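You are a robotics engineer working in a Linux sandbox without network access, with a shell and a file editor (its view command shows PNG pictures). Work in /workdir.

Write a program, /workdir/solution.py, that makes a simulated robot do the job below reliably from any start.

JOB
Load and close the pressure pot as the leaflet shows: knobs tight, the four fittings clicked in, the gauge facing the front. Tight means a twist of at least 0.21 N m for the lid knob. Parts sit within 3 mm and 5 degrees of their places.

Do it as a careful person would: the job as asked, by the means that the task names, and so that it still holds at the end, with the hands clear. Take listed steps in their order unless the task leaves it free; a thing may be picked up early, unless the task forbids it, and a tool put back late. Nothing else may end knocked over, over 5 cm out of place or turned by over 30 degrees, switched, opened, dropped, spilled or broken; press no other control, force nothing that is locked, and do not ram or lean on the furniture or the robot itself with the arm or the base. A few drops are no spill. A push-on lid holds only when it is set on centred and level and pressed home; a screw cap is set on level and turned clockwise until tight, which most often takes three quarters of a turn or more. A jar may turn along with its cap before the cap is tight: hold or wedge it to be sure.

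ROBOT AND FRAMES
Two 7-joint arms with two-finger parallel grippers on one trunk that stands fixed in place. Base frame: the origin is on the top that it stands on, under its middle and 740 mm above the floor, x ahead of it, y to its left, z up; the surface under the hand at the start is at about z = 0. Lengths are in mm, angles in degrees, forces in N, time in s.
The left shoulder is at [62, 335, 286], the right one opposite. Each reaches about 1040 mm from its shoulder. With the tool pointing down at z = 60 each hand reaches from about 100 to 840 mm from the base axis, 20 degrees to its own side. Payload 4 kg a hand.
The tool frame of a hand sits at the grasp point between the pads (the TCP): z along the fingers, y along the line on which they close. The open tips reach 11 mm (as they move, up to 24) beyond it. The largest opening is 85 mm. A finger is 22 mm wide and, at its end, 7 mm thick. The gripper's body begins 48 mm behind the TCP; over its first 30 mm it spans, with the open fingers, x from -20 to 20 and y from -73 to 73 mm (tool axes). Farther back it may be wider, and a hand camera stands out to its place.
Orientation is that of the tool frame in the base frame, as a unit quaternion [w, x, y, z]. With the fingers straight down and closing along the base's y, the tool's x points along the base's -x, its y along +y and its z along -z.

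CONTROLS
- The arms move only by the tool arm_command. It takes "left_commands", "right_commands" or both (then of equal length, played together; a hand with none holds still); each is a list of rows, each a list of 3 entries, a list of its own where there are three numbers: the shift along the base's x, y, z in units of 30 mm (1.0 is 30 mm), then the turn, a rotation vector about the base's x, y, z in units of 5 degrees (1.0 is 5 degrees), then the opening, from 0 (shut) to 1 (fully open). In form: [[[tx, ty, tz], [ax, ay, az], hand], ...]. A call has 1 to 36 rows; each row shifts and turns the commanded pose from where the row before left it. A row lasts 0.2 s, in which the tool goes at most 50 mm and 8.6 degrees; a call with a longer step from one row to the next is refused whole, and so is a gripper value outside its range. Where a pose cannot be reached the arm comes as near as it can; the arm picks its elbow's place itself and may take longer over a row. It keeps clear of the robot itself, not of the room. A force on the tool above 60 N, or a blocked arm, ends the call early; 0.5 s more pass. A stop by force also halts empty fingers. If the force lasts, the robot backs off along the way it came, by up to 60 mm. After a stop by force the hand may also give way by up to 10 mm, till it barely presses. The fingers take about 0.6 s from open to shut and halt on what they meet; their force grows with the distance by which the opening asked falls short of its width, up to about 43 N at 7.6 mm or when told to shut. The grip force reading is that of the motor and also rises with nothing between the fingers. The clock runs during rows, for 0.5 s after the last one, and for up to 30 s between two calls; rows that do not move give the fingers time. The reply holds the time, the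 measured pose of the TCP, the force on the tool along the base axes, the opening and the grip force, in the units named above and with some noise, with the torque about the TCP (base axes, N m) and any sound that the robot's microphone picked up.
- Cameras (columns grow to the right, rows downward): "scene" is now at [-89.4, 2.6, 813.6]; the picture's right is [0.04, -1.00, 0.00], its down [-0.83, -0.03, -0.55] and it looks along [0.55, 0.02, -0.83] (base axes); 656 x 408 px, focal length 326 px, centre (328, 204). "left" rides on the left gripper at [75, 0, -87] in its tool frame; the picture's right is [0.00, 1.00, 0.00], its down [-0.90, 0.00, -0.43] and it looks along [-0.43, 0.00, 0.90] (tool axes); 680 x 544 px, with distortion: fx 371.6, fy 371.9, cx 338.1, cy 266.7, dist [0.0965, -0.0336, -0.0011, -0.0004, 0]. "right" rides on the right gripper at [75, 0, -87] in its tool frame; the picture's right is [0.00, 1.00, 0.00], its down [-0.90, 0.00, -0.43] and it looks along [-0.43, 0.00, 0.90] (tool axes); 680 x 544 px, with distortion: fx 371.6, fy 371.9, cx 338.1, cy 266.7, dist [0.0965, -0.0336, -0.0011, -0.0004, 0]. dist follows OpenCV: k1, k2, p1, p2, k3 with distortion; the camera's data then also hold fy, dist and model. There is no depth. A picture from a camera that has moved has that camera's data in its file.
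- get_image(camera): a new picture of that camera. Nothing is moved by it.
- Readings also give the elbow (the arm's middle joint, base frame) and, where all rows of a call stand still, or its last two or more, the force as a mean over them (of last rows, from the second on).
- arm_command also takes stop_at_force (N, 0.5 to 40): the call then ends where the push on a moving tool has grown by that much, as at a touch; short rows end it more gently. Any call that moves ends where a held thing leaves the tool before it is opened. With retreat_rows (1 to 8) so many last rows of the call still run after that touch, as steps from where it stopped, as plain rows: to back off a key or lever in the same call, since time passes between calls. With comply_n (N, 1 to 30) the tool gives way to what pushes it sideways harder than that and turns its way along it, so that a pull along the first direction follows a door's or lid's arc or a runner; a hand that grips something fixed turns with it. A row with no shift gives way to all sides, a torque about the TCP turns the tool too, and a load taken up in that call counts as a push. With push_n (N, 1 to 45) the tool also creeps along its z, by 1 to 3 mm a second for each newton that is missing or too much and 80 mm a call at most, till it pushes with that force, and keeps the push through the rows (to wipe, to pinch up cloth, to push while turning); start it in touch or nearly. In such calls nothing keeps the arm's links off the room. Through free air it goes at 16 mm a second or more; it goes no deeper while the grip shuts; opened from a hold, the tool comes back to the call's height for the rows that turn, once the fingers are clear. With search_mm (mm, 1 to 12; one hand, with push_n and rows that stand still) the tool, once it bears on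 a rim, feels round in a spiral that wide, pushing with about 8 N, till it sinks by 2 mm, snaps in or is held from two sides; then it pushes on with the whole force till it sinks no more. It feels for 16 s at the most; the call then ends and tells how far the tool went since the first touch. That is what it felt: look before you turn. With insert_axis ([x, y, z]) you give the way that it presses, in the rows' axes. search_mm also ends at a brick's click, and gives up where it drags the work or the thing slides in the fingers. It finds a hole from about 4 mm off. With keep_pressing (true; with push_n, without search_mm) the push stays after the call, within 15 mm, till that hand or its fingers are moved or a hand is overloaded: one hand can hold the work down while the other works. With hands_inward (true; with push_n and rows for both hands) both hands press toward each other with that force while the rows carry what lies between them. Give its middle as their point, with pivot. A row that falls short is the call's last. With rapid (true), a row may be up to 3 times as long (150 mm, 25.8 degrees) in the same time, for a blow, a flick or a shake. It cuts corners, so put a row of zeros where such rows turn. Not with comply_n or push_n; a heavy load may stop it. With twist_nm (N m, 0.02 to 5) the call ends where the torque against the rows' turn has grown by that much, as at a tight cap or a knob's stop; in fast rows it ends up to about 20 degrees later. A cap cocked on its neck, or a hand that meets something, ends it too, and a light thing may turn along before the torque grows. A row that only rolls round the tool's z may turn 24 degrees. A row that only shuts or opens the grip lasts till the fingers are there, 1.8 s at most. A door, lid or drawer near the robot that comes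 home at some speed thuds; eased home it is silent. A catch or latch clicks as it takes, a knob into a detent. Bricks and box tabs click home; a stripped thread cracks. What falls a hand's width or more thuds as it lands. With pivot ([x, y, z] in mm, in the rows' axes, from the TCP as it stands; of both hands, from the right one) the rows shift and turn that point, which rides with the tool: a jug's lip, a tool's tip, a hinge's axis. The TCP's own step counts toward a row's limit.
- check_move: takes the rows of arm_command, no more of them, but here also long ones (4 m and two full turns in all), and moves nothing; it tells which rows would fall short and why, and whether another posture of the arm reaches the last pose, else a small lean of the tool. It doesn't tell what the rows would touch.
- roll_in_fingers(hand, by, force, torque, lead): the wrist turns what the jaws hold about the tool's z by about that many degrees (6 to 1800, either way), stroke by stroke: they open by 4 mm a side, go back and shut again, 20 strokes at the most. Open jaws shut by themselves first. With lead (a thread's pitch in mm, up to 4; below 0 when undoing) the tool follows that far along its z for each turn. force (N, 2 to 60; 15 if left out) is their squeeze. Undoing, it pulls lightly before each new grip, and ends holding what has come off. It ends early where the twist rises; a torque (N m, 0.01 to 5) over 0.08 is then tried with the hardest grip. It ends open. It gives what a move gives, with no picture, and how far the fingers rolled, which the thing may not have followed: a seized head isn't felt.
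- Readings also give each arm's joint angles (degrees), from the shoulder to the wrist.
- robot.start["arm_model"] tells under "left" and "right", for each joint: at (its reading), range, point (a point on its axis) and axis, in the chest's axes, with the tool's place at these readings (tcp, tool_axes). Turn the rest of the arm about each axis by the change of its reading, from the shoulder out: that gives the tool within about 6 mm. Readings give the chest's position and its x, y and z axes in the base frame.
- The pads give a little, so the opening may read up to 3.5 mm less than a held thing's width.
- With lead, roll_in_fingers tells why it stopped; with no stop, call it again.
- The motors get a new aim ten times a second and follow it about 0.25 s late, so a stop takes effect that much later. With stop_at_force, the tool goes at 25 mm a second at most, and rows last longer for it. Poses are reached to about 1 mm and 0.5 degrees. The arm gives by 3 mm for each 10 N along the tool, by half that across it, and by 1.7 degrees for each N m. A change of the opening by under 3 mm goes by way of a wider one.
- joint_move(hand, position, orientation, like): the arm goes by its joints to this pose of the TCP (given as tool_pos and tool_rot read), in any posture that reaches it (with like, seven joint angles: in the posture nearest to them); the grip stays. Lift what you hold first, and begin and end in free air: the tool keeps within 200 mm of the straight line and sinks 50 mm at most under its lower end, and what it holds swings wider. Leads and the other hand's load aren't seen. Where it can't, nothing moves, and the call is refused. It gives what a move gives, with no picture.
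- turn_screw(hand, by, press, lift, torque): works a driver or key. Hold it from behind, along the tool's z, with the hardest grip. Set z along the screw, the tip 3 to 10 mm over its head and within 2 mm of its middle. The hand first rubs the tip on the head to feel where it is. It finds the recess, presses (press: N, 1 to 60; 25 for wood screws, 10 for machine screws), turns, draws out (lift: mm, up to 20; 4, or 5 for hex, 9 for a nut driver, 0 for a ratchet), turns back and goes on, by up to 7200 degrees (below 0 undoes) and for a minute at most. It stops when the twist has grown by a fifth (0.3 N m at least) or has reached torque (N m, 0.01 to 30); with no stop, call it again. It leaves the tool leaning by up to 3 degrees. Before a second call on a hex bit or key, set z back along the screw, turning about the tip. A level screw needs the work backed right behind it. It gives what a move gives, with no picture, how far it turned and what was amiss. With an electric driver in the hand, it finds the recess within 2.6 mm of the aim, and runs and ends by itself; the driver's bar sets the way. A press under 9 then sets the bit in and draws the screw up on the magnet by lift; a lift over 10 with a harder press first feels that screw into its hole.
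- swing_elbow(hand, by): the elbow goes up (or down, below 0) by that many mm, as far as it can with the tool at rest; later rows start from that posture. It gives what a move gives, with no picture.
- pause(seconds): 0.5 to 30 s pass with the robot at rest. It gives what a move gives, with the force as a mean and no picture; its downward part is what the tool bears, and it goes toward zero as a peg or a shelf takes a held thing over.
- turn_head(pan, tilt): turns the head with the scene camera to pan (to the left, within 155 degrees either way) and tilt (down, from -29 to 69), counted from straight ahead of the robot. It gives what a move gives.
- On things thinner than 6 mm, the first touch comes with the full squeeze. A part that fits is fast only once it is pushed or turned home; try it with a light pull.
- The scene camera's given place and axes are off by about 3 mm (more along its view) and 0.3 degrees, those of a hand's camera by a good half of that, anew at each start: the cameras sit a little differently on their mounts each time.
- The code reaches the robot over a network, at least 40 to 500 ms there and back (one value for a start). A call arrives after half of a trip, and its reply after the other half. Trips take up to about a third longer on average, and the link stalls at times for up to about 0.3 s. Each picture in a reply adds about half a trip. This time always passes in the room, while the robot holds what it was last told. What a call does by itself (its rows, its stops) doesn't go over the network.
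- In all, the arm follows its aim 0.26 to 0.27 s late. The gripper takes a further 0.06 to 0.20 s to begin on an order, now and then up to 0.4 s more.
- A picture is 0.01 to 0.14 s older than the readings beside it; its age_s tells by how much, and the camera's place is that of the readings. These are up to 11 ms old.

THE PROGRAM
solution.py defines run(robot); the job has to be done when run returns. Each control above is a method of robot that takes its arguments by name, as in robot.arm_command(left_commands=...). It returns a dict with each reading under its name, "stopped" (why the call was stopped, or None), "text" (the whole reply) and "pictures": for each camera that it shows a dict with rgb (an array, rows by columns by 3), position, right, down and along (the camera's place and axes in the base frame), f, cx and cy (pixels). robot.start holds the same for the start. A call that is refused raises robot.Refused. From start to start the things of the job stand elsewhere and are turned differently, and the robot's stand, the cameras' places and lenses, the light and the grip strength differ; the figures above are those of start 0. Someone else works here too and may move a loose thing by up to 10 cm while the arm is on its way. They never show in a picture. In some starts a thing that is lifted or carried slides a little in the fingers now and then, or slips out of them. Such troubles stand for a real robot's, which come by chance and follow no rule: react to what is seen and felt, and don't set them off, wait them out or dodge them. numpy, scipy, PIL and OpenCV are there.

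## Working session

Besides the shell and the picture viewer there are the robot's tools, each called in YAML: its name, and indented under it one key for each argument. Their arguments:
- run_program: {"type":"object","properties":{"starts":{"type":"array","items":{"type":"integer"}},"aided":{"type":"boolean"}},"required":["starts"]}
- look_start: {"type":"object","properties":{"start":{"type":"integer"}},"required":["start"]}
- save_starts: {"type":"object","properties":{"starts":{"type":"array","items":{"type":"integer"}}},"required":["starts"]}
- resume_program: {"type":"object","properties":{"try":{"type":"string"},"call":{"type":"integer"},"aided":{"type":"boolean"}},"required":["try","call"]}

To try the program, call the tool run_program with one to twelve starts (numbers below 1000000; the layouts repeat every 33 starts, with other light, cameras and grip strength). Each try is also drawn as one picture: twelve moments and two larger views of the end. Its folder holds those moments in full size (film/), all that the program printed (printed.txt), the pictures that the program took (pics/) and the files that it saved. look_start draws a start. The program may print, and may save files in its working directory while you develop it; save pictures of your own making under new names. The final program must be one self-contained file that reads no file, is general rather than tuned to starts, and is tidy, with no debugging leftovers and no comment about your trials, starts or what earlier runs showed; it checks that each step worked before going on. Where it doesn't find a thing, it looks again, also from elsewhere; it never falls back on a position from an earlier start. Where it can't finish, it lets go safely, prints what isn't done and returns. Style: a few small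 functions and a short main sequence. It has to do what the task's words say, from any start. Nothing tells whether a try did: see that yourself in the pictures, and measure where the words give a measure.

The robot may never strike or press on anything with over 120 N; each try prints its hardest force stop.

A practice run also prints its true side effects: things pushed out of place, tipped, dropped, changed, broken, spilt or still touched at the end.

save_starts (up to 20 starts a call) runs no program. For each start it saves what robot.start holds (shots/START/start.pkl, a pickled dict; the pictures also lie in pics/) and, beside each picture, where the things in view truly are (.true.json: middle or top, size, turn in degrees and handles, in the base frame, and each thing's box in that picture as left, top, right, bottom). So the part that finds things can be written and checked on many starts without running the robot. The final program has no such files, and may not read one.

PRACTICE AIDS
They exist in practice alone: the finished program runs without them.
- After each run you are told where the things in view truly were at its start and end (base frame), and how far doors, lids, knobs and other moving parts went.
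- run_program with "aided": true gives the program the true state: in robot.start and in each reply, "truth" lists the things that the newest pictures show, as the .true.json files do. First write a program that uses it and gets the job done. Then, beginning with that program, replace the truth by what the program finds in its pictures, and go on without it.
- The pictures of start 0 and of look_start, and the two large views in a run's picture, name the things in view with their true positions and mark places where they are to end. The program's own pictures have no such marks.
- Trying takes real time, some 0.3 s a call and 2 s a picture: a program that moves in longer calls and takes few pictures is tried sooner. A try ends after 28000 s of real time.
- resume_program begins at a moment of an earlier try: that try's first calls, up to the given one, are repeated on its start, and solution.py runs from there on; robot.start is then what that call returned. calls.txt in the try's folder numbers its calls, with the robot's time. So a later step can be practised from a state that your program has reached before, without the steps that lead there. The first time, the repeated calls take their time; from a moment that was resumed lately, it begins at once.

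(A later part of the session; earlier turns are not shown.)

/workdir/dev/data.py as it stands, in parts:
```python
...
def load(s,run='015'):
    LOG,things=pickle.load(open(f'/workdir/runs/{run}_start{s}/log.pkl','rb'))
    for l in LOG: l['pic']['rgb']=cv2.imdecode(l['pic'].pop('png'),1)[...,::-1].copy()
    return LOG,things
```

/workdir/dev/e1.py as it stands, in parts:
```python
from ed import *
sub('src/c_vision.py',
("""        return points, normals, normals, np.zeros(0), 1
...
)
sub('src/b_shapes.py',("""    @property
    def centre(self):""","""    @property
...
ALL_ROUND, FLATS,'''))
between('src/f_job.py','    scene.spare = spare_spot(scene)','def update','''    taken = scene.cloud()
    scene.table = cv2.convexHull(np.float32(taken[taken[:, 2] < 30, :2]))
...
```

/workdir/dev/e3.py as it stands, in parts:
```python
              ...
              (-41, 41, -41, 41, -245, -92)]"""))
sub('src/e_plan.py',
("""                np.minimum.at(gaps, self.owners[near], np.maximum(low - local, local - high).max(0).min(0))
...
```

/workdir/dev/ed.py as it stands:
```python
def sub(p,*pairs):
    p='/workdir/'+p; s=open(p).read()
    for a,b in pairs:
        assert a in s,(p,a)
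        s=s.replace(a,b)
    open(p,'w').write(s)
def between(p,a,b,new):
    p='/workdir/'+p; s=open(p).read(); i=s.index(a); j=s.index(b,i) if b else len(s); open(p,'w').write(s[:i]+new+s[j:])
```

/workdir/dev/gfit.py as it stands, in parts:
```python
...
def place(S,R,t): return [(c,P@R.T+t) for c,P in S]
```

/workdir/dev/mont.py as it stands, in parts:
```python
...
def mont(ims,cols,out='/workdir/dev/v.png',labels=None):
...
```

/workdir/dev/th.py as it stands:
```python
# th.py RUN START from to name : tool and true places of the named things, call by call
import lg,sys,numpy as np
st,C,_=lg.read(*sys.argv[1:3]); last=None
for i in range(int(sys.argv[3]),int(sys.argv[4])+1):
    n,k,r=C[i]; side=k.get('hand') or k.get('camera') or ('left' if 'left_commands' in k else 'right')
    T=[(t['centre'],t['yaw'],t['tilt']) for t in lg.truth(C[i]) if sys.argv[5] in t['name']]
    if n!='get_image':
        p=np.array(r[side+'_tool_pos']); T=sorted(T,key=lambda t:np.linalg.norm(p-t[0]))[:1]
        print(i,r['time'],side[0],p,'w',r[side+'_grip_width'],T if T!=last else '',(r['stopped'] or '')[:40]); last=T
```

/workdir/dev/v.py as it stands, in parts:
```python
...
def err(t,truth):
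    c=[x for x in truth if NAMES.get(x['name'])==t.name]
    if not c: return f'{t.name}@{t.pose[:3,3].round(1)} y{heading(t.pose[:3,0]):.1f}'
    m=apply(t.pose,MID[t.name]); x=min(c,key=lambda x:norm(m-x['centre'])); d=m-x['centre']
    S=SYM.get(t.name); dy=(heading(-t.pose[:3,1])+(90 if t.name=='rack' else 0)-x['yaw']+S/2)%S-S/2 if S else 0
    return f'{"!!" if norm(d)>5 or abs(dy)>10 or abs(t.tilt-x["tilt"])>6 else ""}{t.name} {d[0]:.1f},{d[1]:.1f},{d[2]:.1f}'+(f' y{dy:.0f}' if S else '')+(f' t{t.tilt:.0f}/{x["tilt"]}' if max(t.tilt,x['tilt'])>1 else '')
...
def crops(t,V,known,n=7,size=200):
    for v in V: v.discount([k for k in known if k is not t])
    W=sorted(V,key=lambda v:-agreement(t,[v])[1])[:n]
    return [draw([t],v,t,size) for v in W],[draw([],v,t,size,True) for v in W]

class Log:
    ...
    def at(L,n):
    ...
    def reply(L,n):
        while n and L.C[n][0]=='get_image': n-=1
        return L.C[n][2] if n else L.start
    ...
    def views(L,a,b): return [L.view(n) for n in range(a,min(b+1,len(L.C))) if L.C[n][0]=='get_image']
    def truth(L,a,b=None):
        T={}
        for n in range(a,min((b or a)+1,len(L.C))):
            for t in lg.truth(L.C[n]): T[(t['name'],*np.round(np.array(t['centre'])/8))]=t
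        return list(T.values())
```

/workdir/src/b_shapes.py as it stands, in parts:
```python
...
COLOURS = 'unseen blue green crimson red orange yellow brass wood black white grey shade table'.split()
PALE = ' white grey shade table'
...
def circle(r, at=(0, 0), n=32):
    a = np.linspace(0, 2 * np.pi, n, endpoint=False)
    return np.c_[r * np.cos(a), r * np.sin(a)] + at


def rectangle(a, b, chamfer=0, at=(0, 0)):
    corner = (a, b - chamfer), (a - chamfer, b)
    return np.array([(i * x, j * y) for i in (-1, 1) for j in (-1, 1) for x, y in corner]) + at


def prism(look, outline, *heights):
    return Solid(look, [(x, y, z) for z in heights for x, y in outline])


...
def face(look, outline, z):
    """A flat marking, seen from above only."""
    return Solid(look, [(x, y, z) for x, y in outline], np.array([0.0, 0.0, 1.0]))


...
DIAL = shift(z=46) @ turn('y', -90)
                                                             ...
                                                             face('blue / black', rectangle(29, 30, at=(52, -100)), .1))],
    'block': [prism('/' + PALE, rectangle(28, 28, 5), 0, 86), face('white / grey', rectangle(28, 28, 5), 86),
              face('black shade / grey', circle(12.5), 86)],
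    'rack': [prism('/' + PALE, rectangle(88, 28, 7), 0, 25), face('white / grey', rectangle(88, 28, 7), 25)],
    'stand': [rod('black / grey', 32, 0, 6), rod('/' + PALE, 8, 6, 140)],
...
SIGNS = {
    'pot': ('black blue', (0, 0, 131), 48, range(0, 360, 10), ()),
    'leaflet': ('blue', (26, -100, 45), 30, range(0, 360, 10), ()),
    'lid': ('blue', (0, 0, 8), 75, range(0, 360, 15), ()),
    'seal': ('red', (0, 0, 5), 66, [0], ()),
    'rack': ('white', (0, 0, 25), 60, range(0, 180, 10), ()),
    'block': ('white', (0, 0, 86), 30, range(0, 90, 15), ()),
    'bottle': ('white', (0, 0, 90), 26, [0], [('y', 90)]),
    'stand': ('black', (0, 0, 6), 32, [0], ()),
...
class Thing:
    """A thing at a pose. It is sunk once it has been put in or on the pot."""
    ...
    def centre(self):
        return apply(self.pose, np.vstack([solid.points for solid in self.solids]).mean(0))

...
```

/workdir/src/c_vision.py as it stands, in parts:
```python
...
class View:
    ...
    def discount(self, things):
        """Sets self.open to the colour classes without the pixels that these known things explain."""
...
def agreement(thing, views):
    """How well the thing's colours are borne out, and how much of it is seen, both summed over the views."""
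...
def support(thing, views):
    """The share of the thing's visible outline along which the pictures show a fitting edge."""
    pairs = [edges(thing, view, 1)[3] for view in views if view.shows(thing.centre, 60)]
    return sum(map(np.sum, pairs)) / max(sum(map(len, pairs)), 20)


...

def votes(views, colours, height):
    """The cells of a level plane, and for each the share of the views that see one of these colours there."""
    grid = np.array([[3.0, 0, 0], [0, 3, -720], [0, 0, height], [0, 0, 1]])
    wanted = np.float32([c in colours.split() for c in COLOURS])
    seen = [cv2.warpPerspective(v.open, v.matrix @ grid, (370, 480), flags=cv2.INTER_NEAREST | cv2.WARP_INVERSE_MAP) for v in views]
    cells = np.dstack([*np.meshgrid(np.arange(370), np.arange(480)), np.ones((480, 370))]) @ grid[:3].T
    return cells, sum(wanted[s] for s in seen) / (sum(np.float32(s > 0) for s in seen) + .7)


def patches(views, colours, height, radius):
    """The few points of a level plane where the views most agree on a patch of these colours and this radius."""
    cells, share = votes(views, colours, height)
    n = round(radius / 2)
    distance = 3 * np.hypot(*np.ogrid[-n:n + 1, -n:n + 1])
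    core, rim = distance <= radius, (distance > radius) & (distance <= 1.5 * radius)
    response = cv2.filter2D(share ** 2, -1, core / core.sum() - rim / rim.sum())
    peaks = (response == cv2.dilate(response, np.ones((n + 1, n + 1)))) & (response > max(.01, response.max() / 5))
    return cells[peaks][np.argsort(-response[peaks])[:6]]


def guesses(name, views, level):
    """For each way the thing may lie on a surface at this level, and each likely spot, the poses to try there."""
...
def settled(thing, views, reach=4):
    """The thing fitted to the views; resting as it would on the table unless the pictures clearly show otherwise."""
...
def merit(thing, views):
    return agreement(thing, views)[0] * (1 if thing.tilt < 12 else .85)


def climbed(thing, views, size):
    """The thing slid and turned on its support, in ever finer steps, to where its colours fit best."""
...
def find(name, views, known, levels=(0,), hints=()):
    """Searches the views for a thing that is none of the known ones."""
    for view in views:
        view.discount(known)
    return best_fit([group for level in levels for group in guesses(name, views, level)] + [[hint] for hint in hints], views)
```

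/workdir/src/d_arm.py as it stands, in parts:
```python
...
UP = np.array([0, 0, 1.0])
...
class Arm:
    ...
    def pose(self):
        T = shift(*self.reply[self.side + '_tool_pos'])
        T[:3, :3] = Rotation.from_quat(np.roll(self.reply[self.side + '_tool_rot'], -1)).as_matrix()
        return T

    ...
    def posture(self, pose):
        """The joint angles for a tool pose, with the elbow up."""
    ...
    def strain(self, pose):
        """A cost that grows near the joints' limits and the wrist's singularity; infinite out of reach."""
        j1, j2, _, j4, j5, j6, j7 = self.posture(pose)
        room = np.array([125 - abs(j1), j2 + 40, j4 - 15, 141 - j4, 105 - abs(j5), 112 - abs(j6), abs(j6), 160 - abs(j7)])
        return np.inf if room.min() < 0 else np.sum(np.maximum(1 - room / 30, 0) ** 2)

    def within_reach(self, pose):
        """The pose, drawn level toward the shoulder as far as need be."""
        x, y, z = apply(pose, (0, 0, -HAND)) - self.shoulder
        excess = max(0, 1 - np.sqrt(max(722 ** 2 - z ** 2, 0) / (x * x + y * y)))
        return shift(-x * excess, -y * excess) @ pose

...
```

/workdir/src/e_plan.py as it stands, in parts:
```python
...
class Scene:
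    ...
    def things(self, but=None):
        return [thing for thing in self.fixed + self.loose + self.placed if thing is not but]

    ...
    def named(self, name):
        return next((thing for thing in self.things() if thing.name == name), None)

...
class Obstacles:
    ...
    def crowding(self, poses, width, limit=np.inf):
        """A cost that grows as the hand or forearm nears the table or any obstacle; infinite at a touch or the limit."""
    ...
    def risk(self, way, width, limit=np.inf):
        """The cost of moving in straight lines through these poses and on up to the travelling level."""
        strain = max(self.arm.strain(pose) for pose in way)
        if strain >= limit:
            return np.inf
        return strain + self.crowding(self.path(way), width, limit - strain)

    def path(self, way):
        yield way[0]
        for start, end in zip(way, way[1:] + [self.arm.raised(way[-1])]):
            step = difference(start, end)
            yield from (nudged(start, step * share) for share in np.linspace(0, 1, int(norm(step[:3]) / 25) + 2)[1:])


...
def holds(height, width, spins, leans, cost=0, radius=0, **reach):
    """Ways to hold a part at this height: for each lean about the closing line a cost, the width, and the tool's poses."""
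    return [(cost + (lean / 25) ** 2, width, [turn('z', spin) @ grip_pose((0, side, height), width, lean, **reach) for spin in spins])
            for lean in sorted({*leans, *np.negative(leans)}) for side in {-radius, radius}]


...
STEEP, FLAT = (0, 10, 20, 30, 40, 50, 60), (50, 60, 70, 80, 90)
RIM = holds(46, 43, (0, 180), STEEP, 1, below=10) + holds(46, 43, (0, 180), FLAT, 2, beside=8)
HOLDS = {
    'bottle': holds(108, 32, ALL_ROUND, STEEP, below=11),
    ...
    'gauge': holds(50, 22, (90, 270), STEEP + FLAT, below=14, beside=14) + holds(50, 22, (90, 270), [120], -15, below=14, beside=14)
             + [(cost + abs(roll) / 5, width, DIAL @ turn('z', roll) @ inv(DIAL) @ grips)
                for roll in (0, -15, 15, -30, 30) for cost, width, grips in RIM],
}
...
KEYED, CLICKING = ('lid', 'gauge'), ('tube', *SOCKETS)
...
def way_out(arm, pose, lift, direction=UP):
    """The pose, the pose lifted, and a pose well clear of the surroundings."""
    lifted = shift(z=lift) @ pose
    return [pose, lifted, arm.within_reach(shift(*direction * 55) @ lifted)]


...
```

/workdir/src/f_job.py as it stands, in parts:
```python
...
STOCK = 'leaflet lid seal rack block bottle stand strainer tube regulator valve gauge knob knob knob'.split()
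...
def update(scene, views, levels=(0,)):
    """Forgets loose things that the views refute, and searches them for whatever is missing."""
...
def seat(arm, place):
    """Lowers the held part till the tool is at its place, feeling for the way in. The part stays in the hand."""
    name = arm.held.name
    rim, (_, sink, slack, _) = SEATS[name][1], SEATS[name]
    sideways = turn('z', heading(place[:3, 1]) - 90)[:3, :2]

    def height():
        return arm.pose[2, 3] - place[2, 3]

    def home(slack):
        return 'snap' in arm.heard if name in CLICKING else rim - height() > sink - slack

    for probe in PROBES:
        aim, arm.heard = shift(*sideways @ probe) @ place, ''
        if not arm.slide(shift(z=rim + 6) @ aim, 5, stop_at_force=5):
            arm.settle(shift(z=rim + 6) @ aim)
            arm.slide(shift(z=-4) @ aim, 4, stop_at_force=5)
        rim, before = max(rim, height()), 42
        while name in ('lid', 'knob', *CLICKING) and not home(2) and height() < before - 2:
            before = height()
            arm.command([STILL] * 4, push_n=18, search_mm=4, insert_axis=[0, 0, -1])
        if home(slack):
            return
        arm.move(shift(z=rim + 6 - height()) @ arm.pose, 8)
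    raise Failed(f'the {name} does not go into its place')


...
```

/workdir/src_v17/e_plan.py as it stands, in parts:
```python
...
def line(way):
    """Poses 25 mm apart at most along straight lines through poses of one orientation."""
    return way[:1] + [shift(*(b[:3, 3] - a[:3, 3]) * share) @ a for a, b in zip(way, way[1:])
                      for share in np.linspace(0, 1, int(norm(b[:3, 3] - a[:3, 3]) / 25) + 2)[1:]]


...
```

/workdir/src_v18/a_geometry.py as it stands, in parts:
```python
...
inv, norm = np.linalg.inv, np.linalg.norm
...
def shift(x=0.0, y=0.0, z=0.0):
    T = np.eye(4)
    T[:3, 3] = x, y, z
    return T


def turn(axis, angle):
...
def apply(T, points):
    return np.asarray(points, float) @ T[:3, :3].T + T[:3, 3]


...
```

View /workdir/dev/v.png

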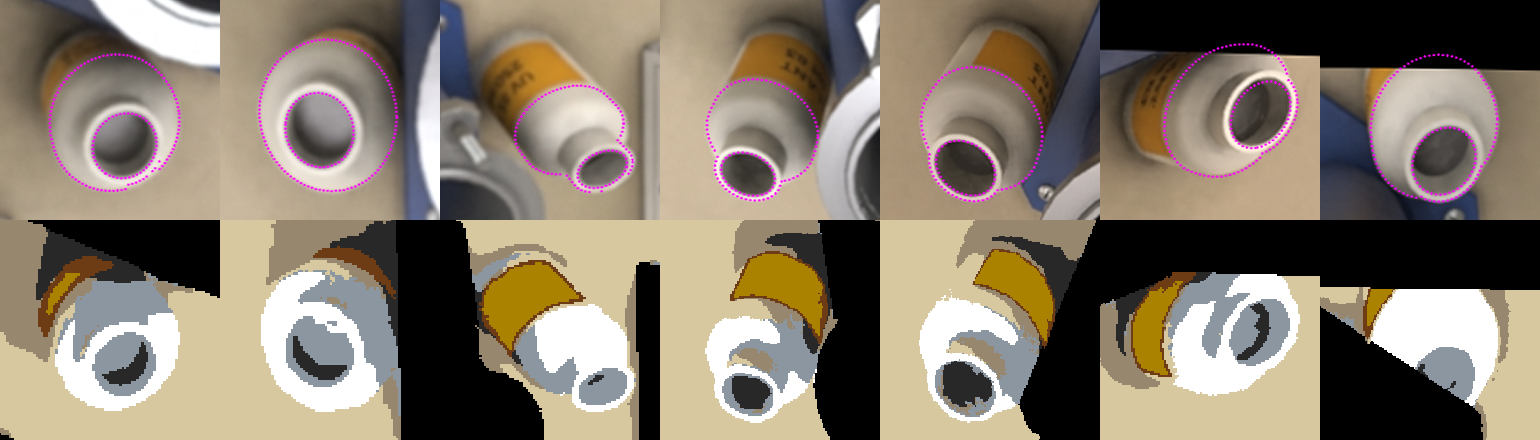

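```bash
cd /workdir/dev; python3 lg.py 20 25 226 246 j | cut -c1-210; echo; python3 th.py 20 25 226 252 knob | cut -c1-200 | tail -22; echo; python3 lg.py 20 25 386 406 j | cut -c1-200
```

```text
226 579.7 l (array([  0.1,   0.6, -14.8]), 5, 42.5) {'stop_at_force': 8} p [305.1, 112.6, 32.8] f [0.5, -0.6, 0.2] w 42.7 0.0 [ 78  39  11 134  68  25  18] 
227 581.0 l (array([ 0.7, -0.9, -0.1]), 3, 42.5)  p [307.1, 111.9, 32.4] f [-0.4, -0.8, -0.1] w 42.7 0.1 [ 77  39  11 134  67  25  19] 
228 582.3 l (array([-0.8, -0.4,  0.2]), 3, 42.5)  p [306.1, 111.2, 32.7] f [0.3, -0.9, 0.1] w 42.7 0.0 [ 77  39  10 133  66  26  21] 
229 584.1 l (array([0., 0., 0.]), 1, 0.0)  p [306.1, 110.9, 33.5] f [0.0, 0.0, 0.6] w 31.5 28.1 [ 77  39  10 133  66  26  21] 
230 585.6 l (array([-0. ,  0.5, 20.2]), 4, 0.0)  p [305.3, 111.3, 53.0] f [-0.1, -0.1, 0.3] w 31.5 27.7 [ 75  35   7 133  61  30  26] 
231 587.7 l (array([ 0.8,  0.1, 55.7]), 7, 0.0)  p [306.0, 110.7, 107.7] f [0.0, 0.2, 0.0] w 31.5 27.0 [ 70  26   2 130  51  39  40] 
232 589.9 l (array([  0.,   0., 215.]), 8, 0.0)  p [307.5, 110.6, 322.8] f [0.7, 0.5, -0.9] w 31.5 26.8 [ 64   2  -5 109  31  74  74] 
233 591.7 l joint  p [337.1, 111.5, 322.4] f [-0.4, 0.0, -0.9] w 31.5 26.9 [60 15  0 94 26 88 55] 
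234 593.2 l (array([  0.1,   0.1, -79. ]), 4, 0.0)  p [335.3, 114.9, 242.6] f [-0.3, -1.0, -0.1] w 31.5 26.6 [ 60  19   0 104  27  74  48] 
235 596.1 l (array([  1.9,  -3.3, -43.2]), 11, 0.0) {'stop_at_force': 5} p [338.8, 107.8, 200.1] f [0.0, -0.6, -0.2] w 31.5 26.8 [ 60  24   0 107  28  68  45] 
236 597.4 l (array([-1.2,  2.9, -0.5]), 3, 0.0)  p [337.1, 110.5, 199.8] f [-0.4, 0.2, -0.2] w 31.5 26.9 [ 60  24   0 107  28  69  45] 
237 598.6 l (array([ 0.1,  0.8, -0.3]), 3, 0.0)  p [337.8, 111.2, 198.6] f [-0.2, 1.6, 0.1] w 31.5 27.4 [ 60  23   0 107  28  68  45] 
238 599.9 l (array([-0.5,  0.3,  0.6]), 3, 0.0)  p [336.8, 112.3, 199.8] f [0.6, 0.2, 0.3] w 31.5 26.9 [ 60  23   0 108  28  68  45] 
239 601.0 l (array([  0.4,  -0.7, -23.4]), 8, 0.0) {'stop_at_force': 5} p [336.9, 112.3, 198.7] f [-0.1, 0.0, 1.0] w 31.5 27.7 [ 60  23  -1 108  28  68  44] stopped in row 2 (left hand): the force on the too
240 607.6 l (array([0., 0., 0.]), 4, 0.0) {'push_n': 18} p [329.9, 106.8, 189.4] f [-0.6, -0.2, 1.2] w 31.5 27.2 [ 61  25  -1 108  28  68  42] stopped in row 4 (left hand): it sank and bears ag
241 619.9 l (array([0., 0., 0.]), 4, 0.0) {'push_n': 18} p [321.1, 94.5, 167.2] f [0.3, -1.3, 6.2] w 31.5 27.6 [ 67  33   0 104  31  73  33] stopped in row 4 (left hand): it sank and bears ag
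242 621.9 l (array([0., 0., 0.]), 1, 40.5)  p [321.1, 94.6, 167.2] f [0.1, 0.4, -0.3] w 40.6 0.1 [ 67  33   0 104  31  73  33] 
243 623.4 l (array([ 0.,  0., 15.]), 4, 40.5)  p [320.9, 94.9, 180.1] f [0.9, -0.4, 0.8] w 40.6 0.0 [ 67  32   0 103  30  75  34] 
244 625.2 l (array([ 0.2, -0.3, 57.1]), 6, 40.5)  p [320.0, 93.8, 237.5] f [0.3, 0.0, 0.1] w 40.6 0.1 [66 27 -1 99 30 83 38] 
245 627.4 l joint  p [313.2, 69.5, 337.9] f [-0.1, 0.0, 0.3] w 40.6 0.2 [58 14 -4 88 20 90 55] 
246 image None []

227 581.0 l [307.1 111.9  32.4] w 42.7  
228 582.3 l [306.1 111.2  32.7] w 42.7  
229 584.1 l [306.1 110.9  33.5] w 31.5 [([315.0, 115.0, 12.0], -63.0, 1)] 
230 585.6 l [305.3 111.3  53. ] w 31.5 [([314.0, 116.0, 31.0], -63.0, 1)] 
231 587.7 l [306.  110.7 107.7] w 31.5 [([314.0, 115.0, 86.0], -63.0, 1)] 
232 589.9 l [307.5 110.6 322.8] w 31.5 [([314.0, 113.0, 300.0], -63.0, 21)] 
233 591.7 l [337.1 111.5 322.4] w 31.5 [([340.0, 117.0, 299.0], -30.0, 21)] 
234 593.2 l [335.3 114.9 242.6] w 31.5 [([339.0, 121.0, 220.0], -30.0, 22)] 
235 596.1 l [338.8 107.8 200.1] w 31.5 [([342.0, 113.0, 177.0], -30.0, 22)] 
236 597.4 l [337.1 110.5 199.8] w 31.5 [([340.0, 116.0, 177.0], -29.0, 21)] 
237 598.6 l [337.8 111.2 198.6] w 31.5 [([341.0, 117.0, 176.0], -30.0, 22)] 
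238 599.9 l [336.8 112.3 199.8] w 31.5 [([341.0, 118.0, 177.0], -30.0, 22)] 
239 601.0 l [336.9 112.3 198.7] w 31.5 [([340.0, 118.0, 175.0], -30.0, 22)] stopped in row 2 (left hand): the force 
240 607.6 l [329.9 106.8 189.4] w 31.5 [([333.0, 113.0, 167.0], -30.0, 17)] stopped in row 4 (left hand): it sank an
241 619.9 l [321.1  94.5 167.2] w 31.5 [([326.0, 104.0, 146.0], -27.0, 6)] stopped in row 4 (left hand): it sank an
242 621.9 l [321.1  94.6 167.2] w 40.6 [([312.0, 86.0, 12.0], -61.0, 180)] 
243 623.4 l [320.9  94.9 180.1] w 40.6  
244 625.2 l [320.   93.8 237.5] w 40.6  
245 627.4 l [313.2  69.5 337.9] w 40.6  
247 634.7 l [371.  170.3 337. ] w 40.6  
249 638.1 l [294.  203.6 320. ] w 40.6 [([216.0, 184.0, 12.0], -110.0, 0)] 
251 642.6 l [400.1 119.4 337. ] w 40.6 [([312.0, 86.0, 12.0], -61.0, 180)] 

386 1000.5 l (array([  -0.4,   -0.3, -219.5]), 8, 42.5)  p [268.8, -264.0, 90.8] f [0.4, -0.8, 0.0] w 42.6 0.1 [ 69  51 -12 121 -22 -56  14] 
387 image None []
388 1002.5 l (array([1.1, 1.4, 0.9]), 3, 42.5)  p [270.2, -262.4, 92.3] f [0.2, -0.7, -0.2] w 42.6 0.1 [ 68  51 -12 122 -22 -56  14] 
389 1006.0 l (array([ -0.3,  -0.2, -55.6]), 14, 42.5) {'stop_at_force': 8} p [270.8, -261.7, 37.2] f [-0.8, 0.2, -0.5] w 42.6 0.1 [ 69  60 -12 120 -19 -62  11] 
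390 1007.8 l (array([ -0.9,  -0.9, -15.5]), 6, 42.5) {'stop_at_force': 8} p [269.6, -262.7, 21.5] f [-0.8, -0.8, 0.1] w 42.6 0.1 [ 69  62 -11 119 -19 -62  11] 
391 1009.4 l (array([0., 0., 0.]), 1, 0.0)  p [269.6, -262.7, 21.7] f [0.2, 0.6, -0.1] w 31.7 27.9 [ 69  62 -11 119 -19 -62  11] 
392 1010.9 l (array([ 0.3,  0.1, 15. ]), 4, 0.0)  p [270.4, -262.5, 37.5] f [0.2, -0.2, -1.0] w 31.7 27.7 [ 69  59 -11 120 -20 -61  12] 
393 1013.0 l (array([-0.5, -0.1, 54.2]), 7, 0.0)  p [269.3, -263.3, 91.2] f [-0.4, 0.1, -0.5] w 31.7 27.3 [ 69  51 -12 121 -23 -55  14] 
394 1016.4 l (array([  0. ,   0. , 300.6]), 10, 0.0)  p [268.9, -262.4, 391.4] f [0.5, 0.2, -0.4] w 31.7 28.0 [  92   12   17  107 -104  -11   93] 
395 1018.5 l (array([87.7, 59.6,  7.8]), 5, 0.0)  p [356.6, -204.0, 399.9] f [0.4, 1.0, -0.5] w 31.7 27.9 [  83   12   11  105 -108  -25  113] 
396 1020.2 l (array([63.3, 80.8, -0.9]), 5, 0.0)  p [420.6, -124.9, 399.5] f [-0.7, 1.1, -0.2] w 31.7 27.8 [  78   11   10  104 -116  -37  136] 
397 1021.9 l (array([33.2, 91.7, -6.4]), 5, 0.0)  p [453.8, -31.0, 391.6] f [0.3, -0.5, -0.4] w 31.7 27.4 [  73    9    9  104 -121  -49  156] 
398 1024.2 l (array([ 3.7, 88.1, -7.1]), 5, 0.0)  p [457.2, 58.4, 385.6] f [0.0, -0.7, -0.3] w 31.7 28.4 [  50    9  -14  102 -125  -65  175] 
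399 1027.3 l (array([-23.7,  81.7,  -7.3]), 5, 0.0)  p [435.1, 138.0, 378.2] f [-0.1, 0.6, -0.2] w 31.7 27.7 [   2   39  -95   99 -107 -115  175] 
400 1028.2 l (array([-47.1,  68.8,  -1.6]), 5, 0.0)  p [427.9, 146.3, 375.9] f [0.4, 0.2, -0.1] w 31.7 27.8 [   1   40  -98   99 -108 -117  175] 
401 1036.0 l (array([   0.,    0., -144.]), 36, 0.0) {'stop_at_force': 4} p [427.1, 145.9, 232.0] f [-0.5, 0.2, 0.1] w 31.7 27.6 [   8   44  -78  116 -105 -100  158] 
402 1039.8 l (array([   0.,    0., -144.]), 36, 0.0) {'stop_at_force': 4} p [427.6, 147.2, 177.9] f [0.2, -0.7, 0.4] w 31.7 28.0 [  12   50  -73  120 -101  -97  150] stopped in row 16 (left hand): the
403 1040.9 l (array([0., 0., 0.]), 1, 43.7)  p [429.1, 147.4, 178.9] f [4.0, -0.1, 1.8] w 43.6 0.1 [  12   50  -73  120 -101  -97  150] 
404 1042.4 l (array([ 0.,  0., 15.]), 4, 43.7)  p [427.0, 146.7, 193.1] f [0.1, -0.4, 0.5] w 43.6 0.0 [  11   48  -74  119 -102  -97  152] 
405 1044.2 l (array([ 2.1,  0.7, 55.8]), 6, 43.7)  p [428.8, 147.6, 249.4] f [-0.6, 0.3, 0.9] w 43.6 0.0 [   7   42  -79  114 -107 -100  161] 
406 1046.7 l (array([  0. ,   0. , 117.2]), 5, 43.7)  p [429.7, 145.6, 365.3] f [-0.9, 0.3, -0.4] w 43.6 0.1 [   1   38  -94  101 -109 -113  175] 
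```

```bash
cd /workdir/dev; cat > r1.py <<'E'
from v import *
import glob
def peaks(views,colours,height,radius,prior):
    grid = np.array([[3.0, 0, 0], [0, 3, -720], [0, 0, height], [0, 0, 1]])
    wanted = np.float32([c in colours.split() for c in COLOURS])
    seen = [cv2.warpPerspective(v.open, v.matrix @ grid, (370, 480), flags=cv2.INTER_NEAREST | cv2.WARP_INVERSE_MAP) for v in views]
    cells = np.dstack([*np.meshgrid(np.arange(370), np.arange(480)), np.ones((480, 370))]) @ grid[:3].T
    share=sum(wanted[s] for s in seen) / (sum(np.float32(s > 0) for s in seen) + prior)
    n = round(radius / 2)
    distance = 3 * np.hypot(*np.ogrid[-n:n + 1, -n:n + 1])
    core, rim = distance <= radius, (distance > radius) & (distance <= 1.5 * radius)
    response = cv2.filter2D(share ** 2, -1, core / core.sum() - rim / rim.sum())
    pk = (response == cv2.dilate(response, np.ones((n + 1, n + 1)))) & (response > .002)
    o=np.argsort(-response[pk]); return cells[pk][o],response[pk][o]
for d in sorted(glob.glob('/workdir/runs/0[12][90]_start*'))[int(sys.argv[1])::2]:
    r,s=d.split('/')[-1].split('_start')
    if int(r)<19: continue
    L=Log(r,s); n=min(L.S); sc=L.at(n); V=L.views(1,n); known=list(sc.fixed); out=[]
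    if s=='23': sc.loose+=[Thing('bottle',shift(523,124,0))]
    for name in STOCK:
        T=[t for t in sc.loose if t.name==name and t not in known]
        if not T: out.append('NO '+name); continue
        t=T[0]
        for v in V: v.discount(known)
        col,sign,rad,_,_=SIGNS[name]; p=apply(t.pose,sign); res=[]
        for c,prior in [(col,.7),(col,2.5)]+[('white grey',2.5)]*(name=='bottle'):
            P,R=peaks(V,c,p[2],rad,prior); k=np.flatnonzero(norm(P[:,:2]-p[:2],axis=1)<max(rad*.7,12))
            res.append((k[0],R[k[0]]/R[0],R[k[0]]) if len(k) else (99,0,0))
        if any(k>(2 if name=='knob' else 0) or q<.4 or a<.03 for k,q,a in res): out.append(name+' '+' '.join(f'{k}:{q:.2f}:{a:.2f}' for k,q,a in res))
        known.append(t)
    print(s,' | '.join(out),flush=True)
E
export OMP_NUM_THREADS=1; (python3 r1.py 0 > o1.txt 2>&1 & python3 r1.py 1 > o2.txt 2>&1; wait); cat o1.txt o2.txt
```

```text
12 leaflet 0:1.00:0.36 1:0.97:0.23
15 block 0:1.00:0.52 1:0.90:0.30
17 leaflet 0:1.00:0.35 1:0.86:0.20
19 
5 
9 leaflet 0:1.00:0.42 1:0.98:0.26
21 
23 NO block | bottle 9:0.68:0.24 2:0.78:0.17 0:1.00:0.39
25 
27 
29 leaflet 2:0.88:0.33 2:0.87:0.23 | rack 1:0.92:0.37 0:1.00:0.27
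32 
10 leaflet 0:1.00:0.43 1:0.97:0.28
13 
16 
18 leaflet 2:0.73:0.29 1:0.76:0.21
30 leaflet 2:0.65:0.29 2:0.66:0.20 | gauge 1:0.95:0.56 1:0.93:0.37
7 leaflet 2:0.72:0.31 2:0.64:0.20
20 leaflet 1:0.91:0.35 2:0.87:0.22
22 leaflet 1:0.90:0.31 2:0.75:0.17
24 leaflet 1:0.92:0.38 1:0.87:0.24
26 gauge 0:1.00:0.60 1:0.98:0.38
28 leaflet 1:0.87:0.29 1:0.88:0.19
31 leaflet 2:0.87:0.39 2:0.84:0.26
```

```bash
cd /workdir/dev; cat > rf.py <<'E'
import pickle,glob,numpy as np,sys
np.set_printoptions(suppress=True,linewidth=220)
for d in sorted(glob.glob('/workdir/runs/0[12]*_start*/log.pkl')):
    if int(d.split('/')[-2][:3])<int(sys.argv[1]): continue
    f=open(d,'rb'); last=pickle.load(f); ok=0; big=[]
    while True:
        try: e=pickle.load(f)
        except EOFError: break
        if e[0]=='scene' or e[0]=='get_image': continue
        if e[0]=='joint_move':
            h=e[1]['hand']; j=np.array(last[h+'_joint angles']); lk=np.array(e[1]['like'])
            if isinstance(e[2],str): print(d.split('/')[-2],h[0],'from',j.round().astype(int),'d',(lk-j).round().astype(int),np.round(last[h+'_tool_pos']).astype(int),np.round(e[1]['position']).astype(int),'w',last[h+'_grip_width'],e[2][:22])
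        if isinstance(e[2],dict): last=e[2]
E
python3 rf.py 18 | head -70; python3 - <<'E'
import pickle
s=pickle.load(open('/workdir/runs/020_start25/log.pkl','rb')); print([j['range'] for j in s['arm_model']['left']['joints']] if 'joints' in s['arm_model']['left'] else s['arm_model']['left'])
E
```

```text
018_start1 r from [76 27 -2 68 31 86 86] d [ -54    0    2    0  -60    4 -166] [324 126 360] [452 -12 363] w 31.5 it found no way there;
018_start1 l from [ 75  31   2  90 -80 -26  64] d [-22  -4  -2 -14  40  60 -93] [ 394 -338  356] [ 397 -313  398] w 22.1 it found no way there;
018_start11 r from [   1   48    0   20  -20  105 -114] d [ 44 -14   0  28  34 -13 228] [ 692 -220  387] [526  22 379] w 24.3 it found no way there;
018_start11 r from [  18   17    1   86  -14   71 -115] d [ 35  14  -1 -22  29  13 211] [ 485 -124  322] [453  49 322] w 31.3 it found no way there;
018_start11 l from [ 22  50   0  22  -3 111 -52] d [ 13 -28   0  51  12 -38 195] [617  87 350] [526  61 352] w 21.9 it found no way there;
018_start3 l from [  64   45   -2   22  -25  105 -120] d [  0 -23   2  44  55 -15 215] [ 204 -283  429] [411 -34 419] w 23.8 it found no way there;
018_start3 l from [77 25 -1 72 26 98 62] d [ -45   10    1  -16  -56   -9 -153] [281 -43 362] [451 -95 363] w 31.7 it found no way there;
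018_start3 l from [   8   29    3   43  -16  102 -118] d [ 44  -9  -3  13  28  -8 247] [583 190 454] [415 -29 454] w 15.6 it found no way there;
018_start6 r from [  6   6   2  93 -31  76 -95] d [ 57  20  -2 -27  59  21 168] [ 437 -148  384] [392   7 384] w 25.6 it found no way there;
019_start12 l from [ 64  45  -3  33  17 107  75] d [ -30  -21    3   36  -29  -28 -198] [ 369 -166  350] [460 -27 352] w 22.0 it found no way there;
019_start13 r from [  70   18    0   84  -14   72 -111] d [ -4  31   0 -54  28  22 227] [154 134 323] [392 243 322] w 31.5 it found no way there;
019_start13 l from [ 38  41  -4  39  10 109  37] d [ -38  -35    4   60  -41  -32 -119] [500  23 353] [409 176 353] w 22.0 it found no way there;
019_start16 r from [77 17 -3 83 31 79 89] d [ -56   10    3  -15  -61   11 -168] [290  82 362] [452 -12 363] w 31.6 it found no way there;
019_start18 r from [ 26  48   3  22  -2 110 -55] d [ 36 -18  -3  41  32 -23 143] [610 -73 369] [448  52 363] w 31.8 it found no way there;
019_start18 l from [ 22  52  -2  22  25  67 148] d [  10   -9    2    0  -25   48 -240] [862 120 416] [545  27 418] w 19.7 it found no way there;
019_start18 l from [ 20  55  -5  28 -44  85  80] d [ 15 -33   5  38  53  -5  64] [ 632 -143  362] [526  59 392] w 21.8 it found no way there;
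019_start19 l from [ 38  34   0  49   1  99 135] d [ -72  -19    0   68  -57    4 -175] [485  -2 366] [347 219 405] w 26.2 it found no way there;
020_start20 l from [ 58  48  -5  22   4 110  41] d [ -41  -23    5   49  -33  -19 -116] [ 368 -192  369] [452  51 363] w 31.9 it found no way there;
020_start23 r from [ 63  51  -2  24   8 110  48] d [ -31  -21    2   43  -28  -27 -138] [356 194 326] [450  41 323] w 31.7 it found no way there;
020_start25 l from [  92   12   17  107 -104  -11   93] d [ -14    0  -17    0  186   26 -184] [ 269 -262  391] [ 269 -262  391] w 31.7 it found no way there;
020_start25 l from [  92   12   17  107 -104  -11   93] d [-30  -4 -17  -5 156  74 -96] [ 269 -262  391] [458  57 385] w 31.7 it found no way there;
020_start25 l from [  92   12   17  107 -104  -11   93] d [ -14    0  -17    0  186   26 -184] [ 269 -262  391] [ 269 -262  391] w 31.7 it found no way there;
020_start25 l from [  50    9  -14  102 -125  -65  175] d [ -4  -4  14  -4 148 177 -91] [457  58 386] [263 285 404] w 31.7 it found no way there;
020_start25 l from [  50    9  -14  102 -125  -65  175] d [  12   -1   14    0  178  129 -179] [457  58 386] [457  58 386] w 31.7 it found no way there;
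020_start28 l from [ 66  50   0  23   8 111  65] d [ -22  -29    0   54  -23  -42 -194] [ 341 -203  345] [397 -92 344] w 25.6 it found no way there;
020_start28 l from [  69   51    2   23   -9   99 -138] d [ -8  -5  -2  10  19   5 214] [ 271 -304  334] [ 395 -164  335] w 19.6 it found no way there;
020_start28 r from [  -2    9    3   85  -20   82 -102] d [ 40  19  -3 -26  37  24 157] [ 470 -257  393] [ 460 -125  392] w 22.0 it found no way there;
020_start29 l from [77 22 -1 71 20 89 81] d [ -40   22    1  -37  -40   15 -167] [261 -94 363] [ 464 -107  363] w 31.7 it found no way there;
020_start31 l from [  59   52    1   22  -17   94 -126] d [  3 -26  -1  49  34   0 183] [ 338 -312  337] [345 -17 335] w 19.9 it found no way there;
020_start32 r from [71 36  1 48 20 98 85] d [ -43  -10   -1   18  -39   -9 -172] [339 153 364] [450  -8 363] w 31.4 it found no way there;
020_start32 l from [   6   29    5   42  -11  104 -125] d [ 35 -15  -5  23  20  -8 250] [584 241 454] [417  70 454] w 15.5 it found no way there;
{'at': [33.43, 21.47, 70.91, 80.75, -20.25, 91.71, -144.46], 'range': [[-175.0, 175.0], [-126.0, 126.0], [-175.0, 175.0], [2.0, 145.0], [-175.0, 175.0], [-117.0, 117.0], [-175.0, 175.0]], 'point': [[60.0, 330.0, -128.3], [63.0, 334.5, 0.0], [130.7, 297.4, 195.8], [198.5, 250.1, 389.4], [371.7, 366.3, 393.7], [458.0, 427.6, 397.0], [458.3, 427.6, 229.6]], 'axis': [[0.0, 0.0, -1.0], [0.551, 0.8345, 0.0], [0.3055, -0.2017, 0.9306], [-0.5537, 0.7575, 0.3459], [0.8137, 0.5805, 0.0314], [-0.5808, 0.8141, 0.0], [0.0012, 0.0009, -1.0]], 'slides': [False, False, False, False, False, False, False], 'tcp': [458.4, 427.8, 87.5], 'tool_axes': [[-1.0, 0.0006, -0.0012], [0.0006, 1.0, 0.0009], [0.0012, 0.0009, -1.0]]}
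```

```bash
cd /workdir/dev; python3 th.py 20 31 659 666 gauge | cut -c1-150; cat > t31.py <<'E'
from v import *
L=Log('020',31); sc=L.at(660); V=L.views(650,660)
print(L.reply(662)['text'][:900])
mont([v.rgb for v in V[-2:]],2)
E
python3 t31.py
```

```text
659 1729.9 l [ 542.4 -167.1  106.6] w 32.4 [([529.0, -159.0, 18.0], 16.0, 62)] 
661 1732.4 l [ 541.  -164.5  108.1] w 32.4  
662 1735.7 l [ 540.6 -164.9   63.7] w 32.4 [([524.0, -141.0, 11.0], 50.0, 90)] stopped in row 13 (left hand): the force
663 1736.7 l [ 541.1 -165.4   64.9] w 32.6  
664 1738.3 l [ 541.4 -165.6   79.6] w 32.5  
665 1740.3 l [ 541.  -167.   135.3] w 32.5  
666 1743.2 l [ 504.4 -120.4  318.2] w 32.5  
time: 1735.7
left_tool_pos: [540.6, -164.9, 63.7]
left_tool_rot: [0.072, 0.056, 0.992, 0.084]
left_wrist_force: [0.4, 1.2, -2.7]
left_torque: [0.03, -0.09, -0.04]
left_grip_width: 32.4
left_grip_force: 0.0
left_joint angles: [50.5, 68.4, -3.4, 35.6, 16.1, 78.3, 131.1]
left_elbow: [313.4, 33.2, 439.5]
right_tool_pos: [300.0, -480.3, 430.2]
right_tool_rot: [0.0, 0.707, 0.707, -0.003]
right_wrist_force: [-0.2, -0.2, -0.9]
right_torque: [-0.02, 0.03, 0.01]
right_grip_width: 46.1
right_grip_force: 0.1
right_joint angles: [-27.8, -4.1, 3.8, 87.8, 0.6, 96.3, 121.6]
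right_elbow: [31.6, -322.8, 704.9]
left joints allow a turn about the tool's z of: [50.0, -320.0]
chest position: [0.0, -0.1, 285.8]
chest axes: [[1.0, 0.0, -0.0001], [0.0, 1.0, 0.0], [0.0001, 0.0, 1.0]]
head pan, tilt: [4.5, 61.7]
stopped in row 13 (left hand): the force on the tool changed by as much as was asked; the commanded pos
```

View /workdir/dev/v.png

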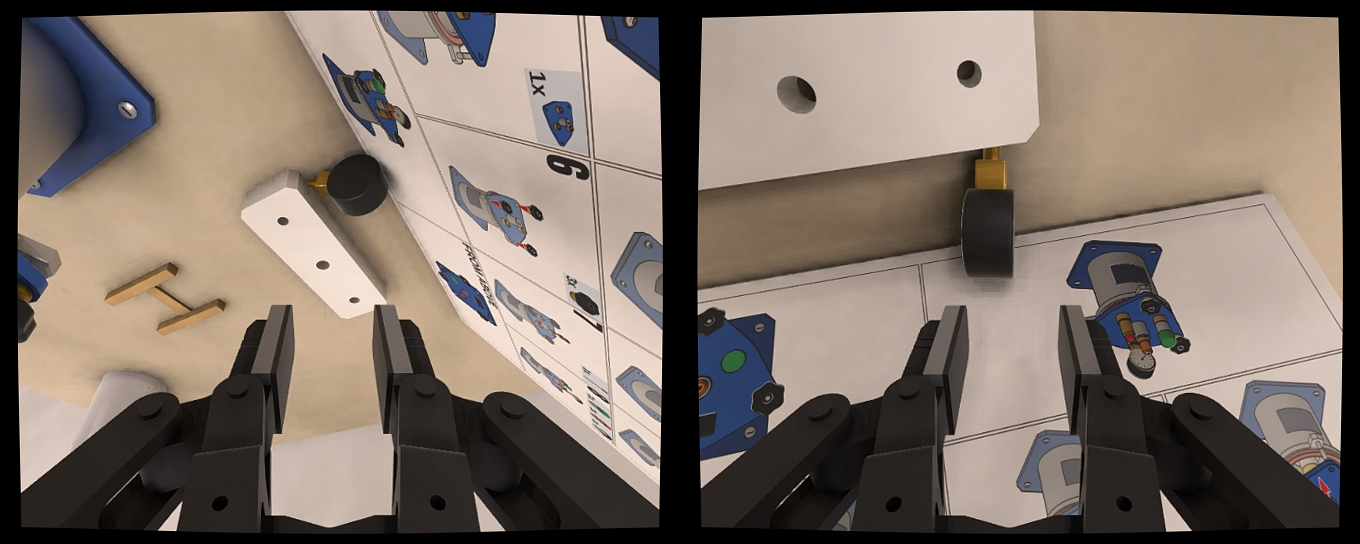

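```bash
cd /workdir/dev; cat > e4.py <<'E'
from ed import *
sub('src/e_plan.py',
("\nRIM = holds(46, 43, (0, 180), STEEP, 1, below=10) + holds(46, 43, (0, 180), FLAT, 2, beside=8)",""),
("""             + [(cost + abs(roll) / 5, width, DIAL @ turn('z', roll) @ inv(DIAL) @ grips)
                for roll in (0, -15, 15, -30, 30) for cost, width, grips in RIM],""",
"""             + holds(46, 43, (0, 180), STEEP, 1, below=10) + holds(46, 43, (0, 180), FLAT, 2, beside=8),"""),
('''    """The pose, the pose lifted, and a pose well clear of the surroundings."""
    lifted = shift(z=lift) @ pose
    return [pose, lifted, arm.within_reach(shift(*direction * 55) @ lifted)]''',
'''    """The pose, the pose lifted, and a pose well clear of the surroundings, all square to the closing line."""
    square = np.eye(3) - np.outer(pose[:3, 1], pose[:3, 1])
    lifted = shift(*square @ UP * lift) @ pose
    return [pose, lifted, arm.within_reach(shift(*square @ direction * 55) @ lifted)]'''),
("""        strain = max(self.arm.strain(pose) for pose in way)
        if strain >= limit:
            return np.inf
        return strain + self.crowding(self.path(way), width, limit - strain)
""","""        cost = max(self.arm.strain(pose) for pose in way)
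        if cost < limit:
            cost += self.crowding(self.path(way), width, limit - cost)
        if cost < limit:
            wrist_flips = np.abs(np.diff([self.arm.posture(pose)[4] for pose in self.path(way)])) > 90
            return cost + 8 * wrist_flips.any()
        return np.inf
"""))
sub('src/c_vision.py',("def votes(views, colours, height):","def votes(views, colours, height, caution=.7):"),
("for s in seen) + .7)","for s in seen) + caution)"),
("cells, share = votes(views, colours, height)\n    n =","cells, share = votes(views, colours, height, .7 + len(views) / 10)\n    n ="),
("max(.01, response.max() / 5))","max(.007, response.max() / 5))"),("[:6]]","[:8]]"))
sub('src/b_shapes.py',("'bottle': ('white', ","'bottle': ('white grey', "))
sub('src/f_job.py',("""        return 'snap' in arm.heard if name in CLICKING else rim - height() > sink - slack
""","""        return 'snap' in arm.heard if name in CLICKING else rim - height() > sink - slack and not astray()
"""),("""    def home(slack):""","""    def astray():
        return norm(arm.pose[:2, 3] - place[:2, 3]) > 11

    def home(slack):"""),("and height() < before - 2:","and height() < before - 2 and not astray():"))
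E
python3 e4.py; cat > t23.py <<'E'
from v import *
L=Log('020',23); sc=L.at(53)
V=L.views(1,52); known=[t for t in sc.things() if t.name in('robot','pot','leaflet','lid','seal','rack')]
g=Thing('block',shift(357,459,0)@turn('z',-2))
for v in V: v.discount(known)
t=settled(g,V); print(t.pose[:3,3],agreement(t,V),support(t,V))
print([gg[0].centre.round() for gg in guesses('block',V,0)]); print(find('block',V,known),find('bottle',V,known))
a,b=crops(t,V,known,7,220); mont(a+b,7)
E
python3 t23.py
```

```text
[357.1 459.4  -0. ] [-0.   5.9] 0.7530903328050713
[array([357., 462.,  74.]), array([  -0., -279.,   74.]), array([ -0., 273.,  74.]), array([525., 126.,  74.]), array([-0., 78., 74.]), array([ -0., 168.,  74.]), array([  -0., -114.,   74.]), array([ -0., 219.,  74.])]
None Thing(name='bottle', pose=array([[  1. ,   0.3,  -0. , 523.4],
       [ -0.3,   1. ,   0. , 123.7],
       [  0. ,   0. ,   1. ,   0. ],
       [  0. ,   0. ,   0. ,   1. ]]), sunk=False)
```

View /workdir/dev/v.png

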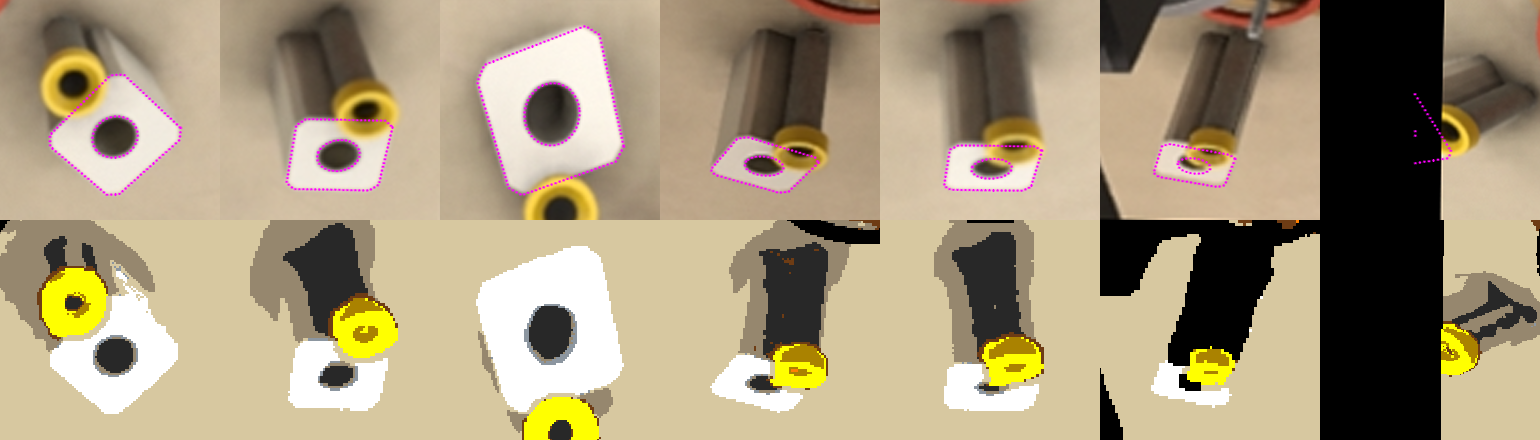

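```bash
cd /workdir/dev; python3 - <<'E'
from ed import *
sub('src/b_shapes.py',("""    'block': [prism('/' + PALE, rectangle(28, 28, 5), 0, 86), face('white / grey', rectangle(28, 28, 5), 86),
              face('black shade / grey', circle(12.5), 86)],
    'rack': [prism('/' + PALE,""","""    'block': [prism('/ black' + PALE, rectangle(28, 28, 5), 0, 86), face('white / grey', rectangle(28, 28, 5), 86),
              face('black shade / grey yellow brass', circle(12.5), 86)],
    'rack': [prism('/ black' + PALE,"""))
E
cat > s1.py <<'E'
# re-run the stock taking on logged views
from v import *
import glob
for d in sorted(glob.glob('/workdir/runs/0*_start*'))[int(sys.argv[1])::2]:
    r,s=d.split('/')[-1].split('_start')
    if int(r)<int(sys.argv[2]): continue
    L=Log(r,s)
    if not L.S: continue
    n=min(L.S); sc=L.at(n); V=L.views(1,n); sc.loose=[]; t0=time.time(); update(sc,V); T=L.truth(1,n)
    bad=[e for e in (err(t,T) for t in sc.loose) if '!!' in e]
    low=[]
    for t in sc.loose:
        discount(sc,t,V); a=agreement(t,V); su=support(t,V)
        if a[0]/a[1]<.42 or su<.55 or a[1]<1.8: low.append(f'{t.name} {a[0]/a[1]:.2f} {a[1]:.1f} {su:.2f}')
    print(r,s,len(sc.loose),[n for n in set(STOCK) if not sc.named(n)] or '',bad or '',low or '',f'{time.time()-t0:.0f}s',flush=True)
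E
export OMP_NUM_THREADS=1; (python3 s1.py 0 18 > o1.txt 2>&1 & python3 s1.py 1 18 > o2.txt 2>&1; wait); cat o1.txt o2.txt
```

```text
Still running in the background as job /tmp/bash_jobs.1000/f635b200d4f4 (pid 6167).
```

```bash
cd /workdir/dev; cat o1.txt o2.txt; ps aux | grep python | head; uptime; free -m
```

```text
018 0 15    73s
018 11 15    69s
018 2 15    54s
018 30 15    65s
018 5 15    61s
019 10 15    56s
019 13 15    53s
019 16 15    66s
019 18 15    76s
019 30 15    63s
019 7 15    72s
020 20 14 ['gauge']   52s
020 22 15    64s
020 24 15    62s
020 26 15    63s
020 28 15  ['!!leaflet 7.8,0.6,0.0 y-4'] ['leaflet 0.72 7.7 0.42'] 60s
018 1 15    69s
018 14 15    68s
018 3 15    61s
018 4 15    64s
018 6 15    57s
018 8 15   ['gauge 0.60 6.6 0.47'] 61s
019 12 15    55s
019 15 15    67s
019 17 15    69s
019 19 15    70s
019 5 15    72s
019 9 15    60s
020 21 15    75s
020 23 14 ['block']  ['strainer 0.41 6.2 0.55'] 66s
020 25 15    61s
agent     6317  0.0  0.0   4320  2616 ?        S    01:11   0:00 grep python
 01:11:29 up  7:38,  0 users,  load average: 2.00, 1.97, 1.69
               total        used        free      shared  buff/cache   available
Mem:            3987         771        2721          13         732        3215
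Swap:              0           0           0
```

```bash
cd /workdir/dev; pkill -f s1.py; python3 t23.py | head -1; cat > t20.py <<'E'
from v import *
L=Log('020',20); n=min(L.S); sc=L.at(n)
V=L.views(1,n); g=sc.named('gauge'); known=[t for t in sc.things() if t.name not in('gauge','knob')]
for v in V: v.discount(known)
print(g.pose[:3,3],agreement(g,V),support(g,V))
G=list(guesses('gauge',V,0))
for gg in G:
    s=[merit(t,V) for t in gg]; t=gg[np.argmax(s)]
    if max(s)>.5:
        f=settled(climbed(t,V,43),V); print(t.centre.round(),round(t.tilt),round(max(s),2),'->',f.centre.round(),round(f.tilt),agreement(f,V).round(2),round(support(f,V),2))
a,b=crops(g,V,known,7,220); mont(a+b,7)
E
python3 t20.py
```

```text
[357.1 459.4  -0. ] [0.6 5.9] 0.7594294770206022
[ 395.5 -155.4   11.5] [0.3 0.6] 0.8120567375886525
```

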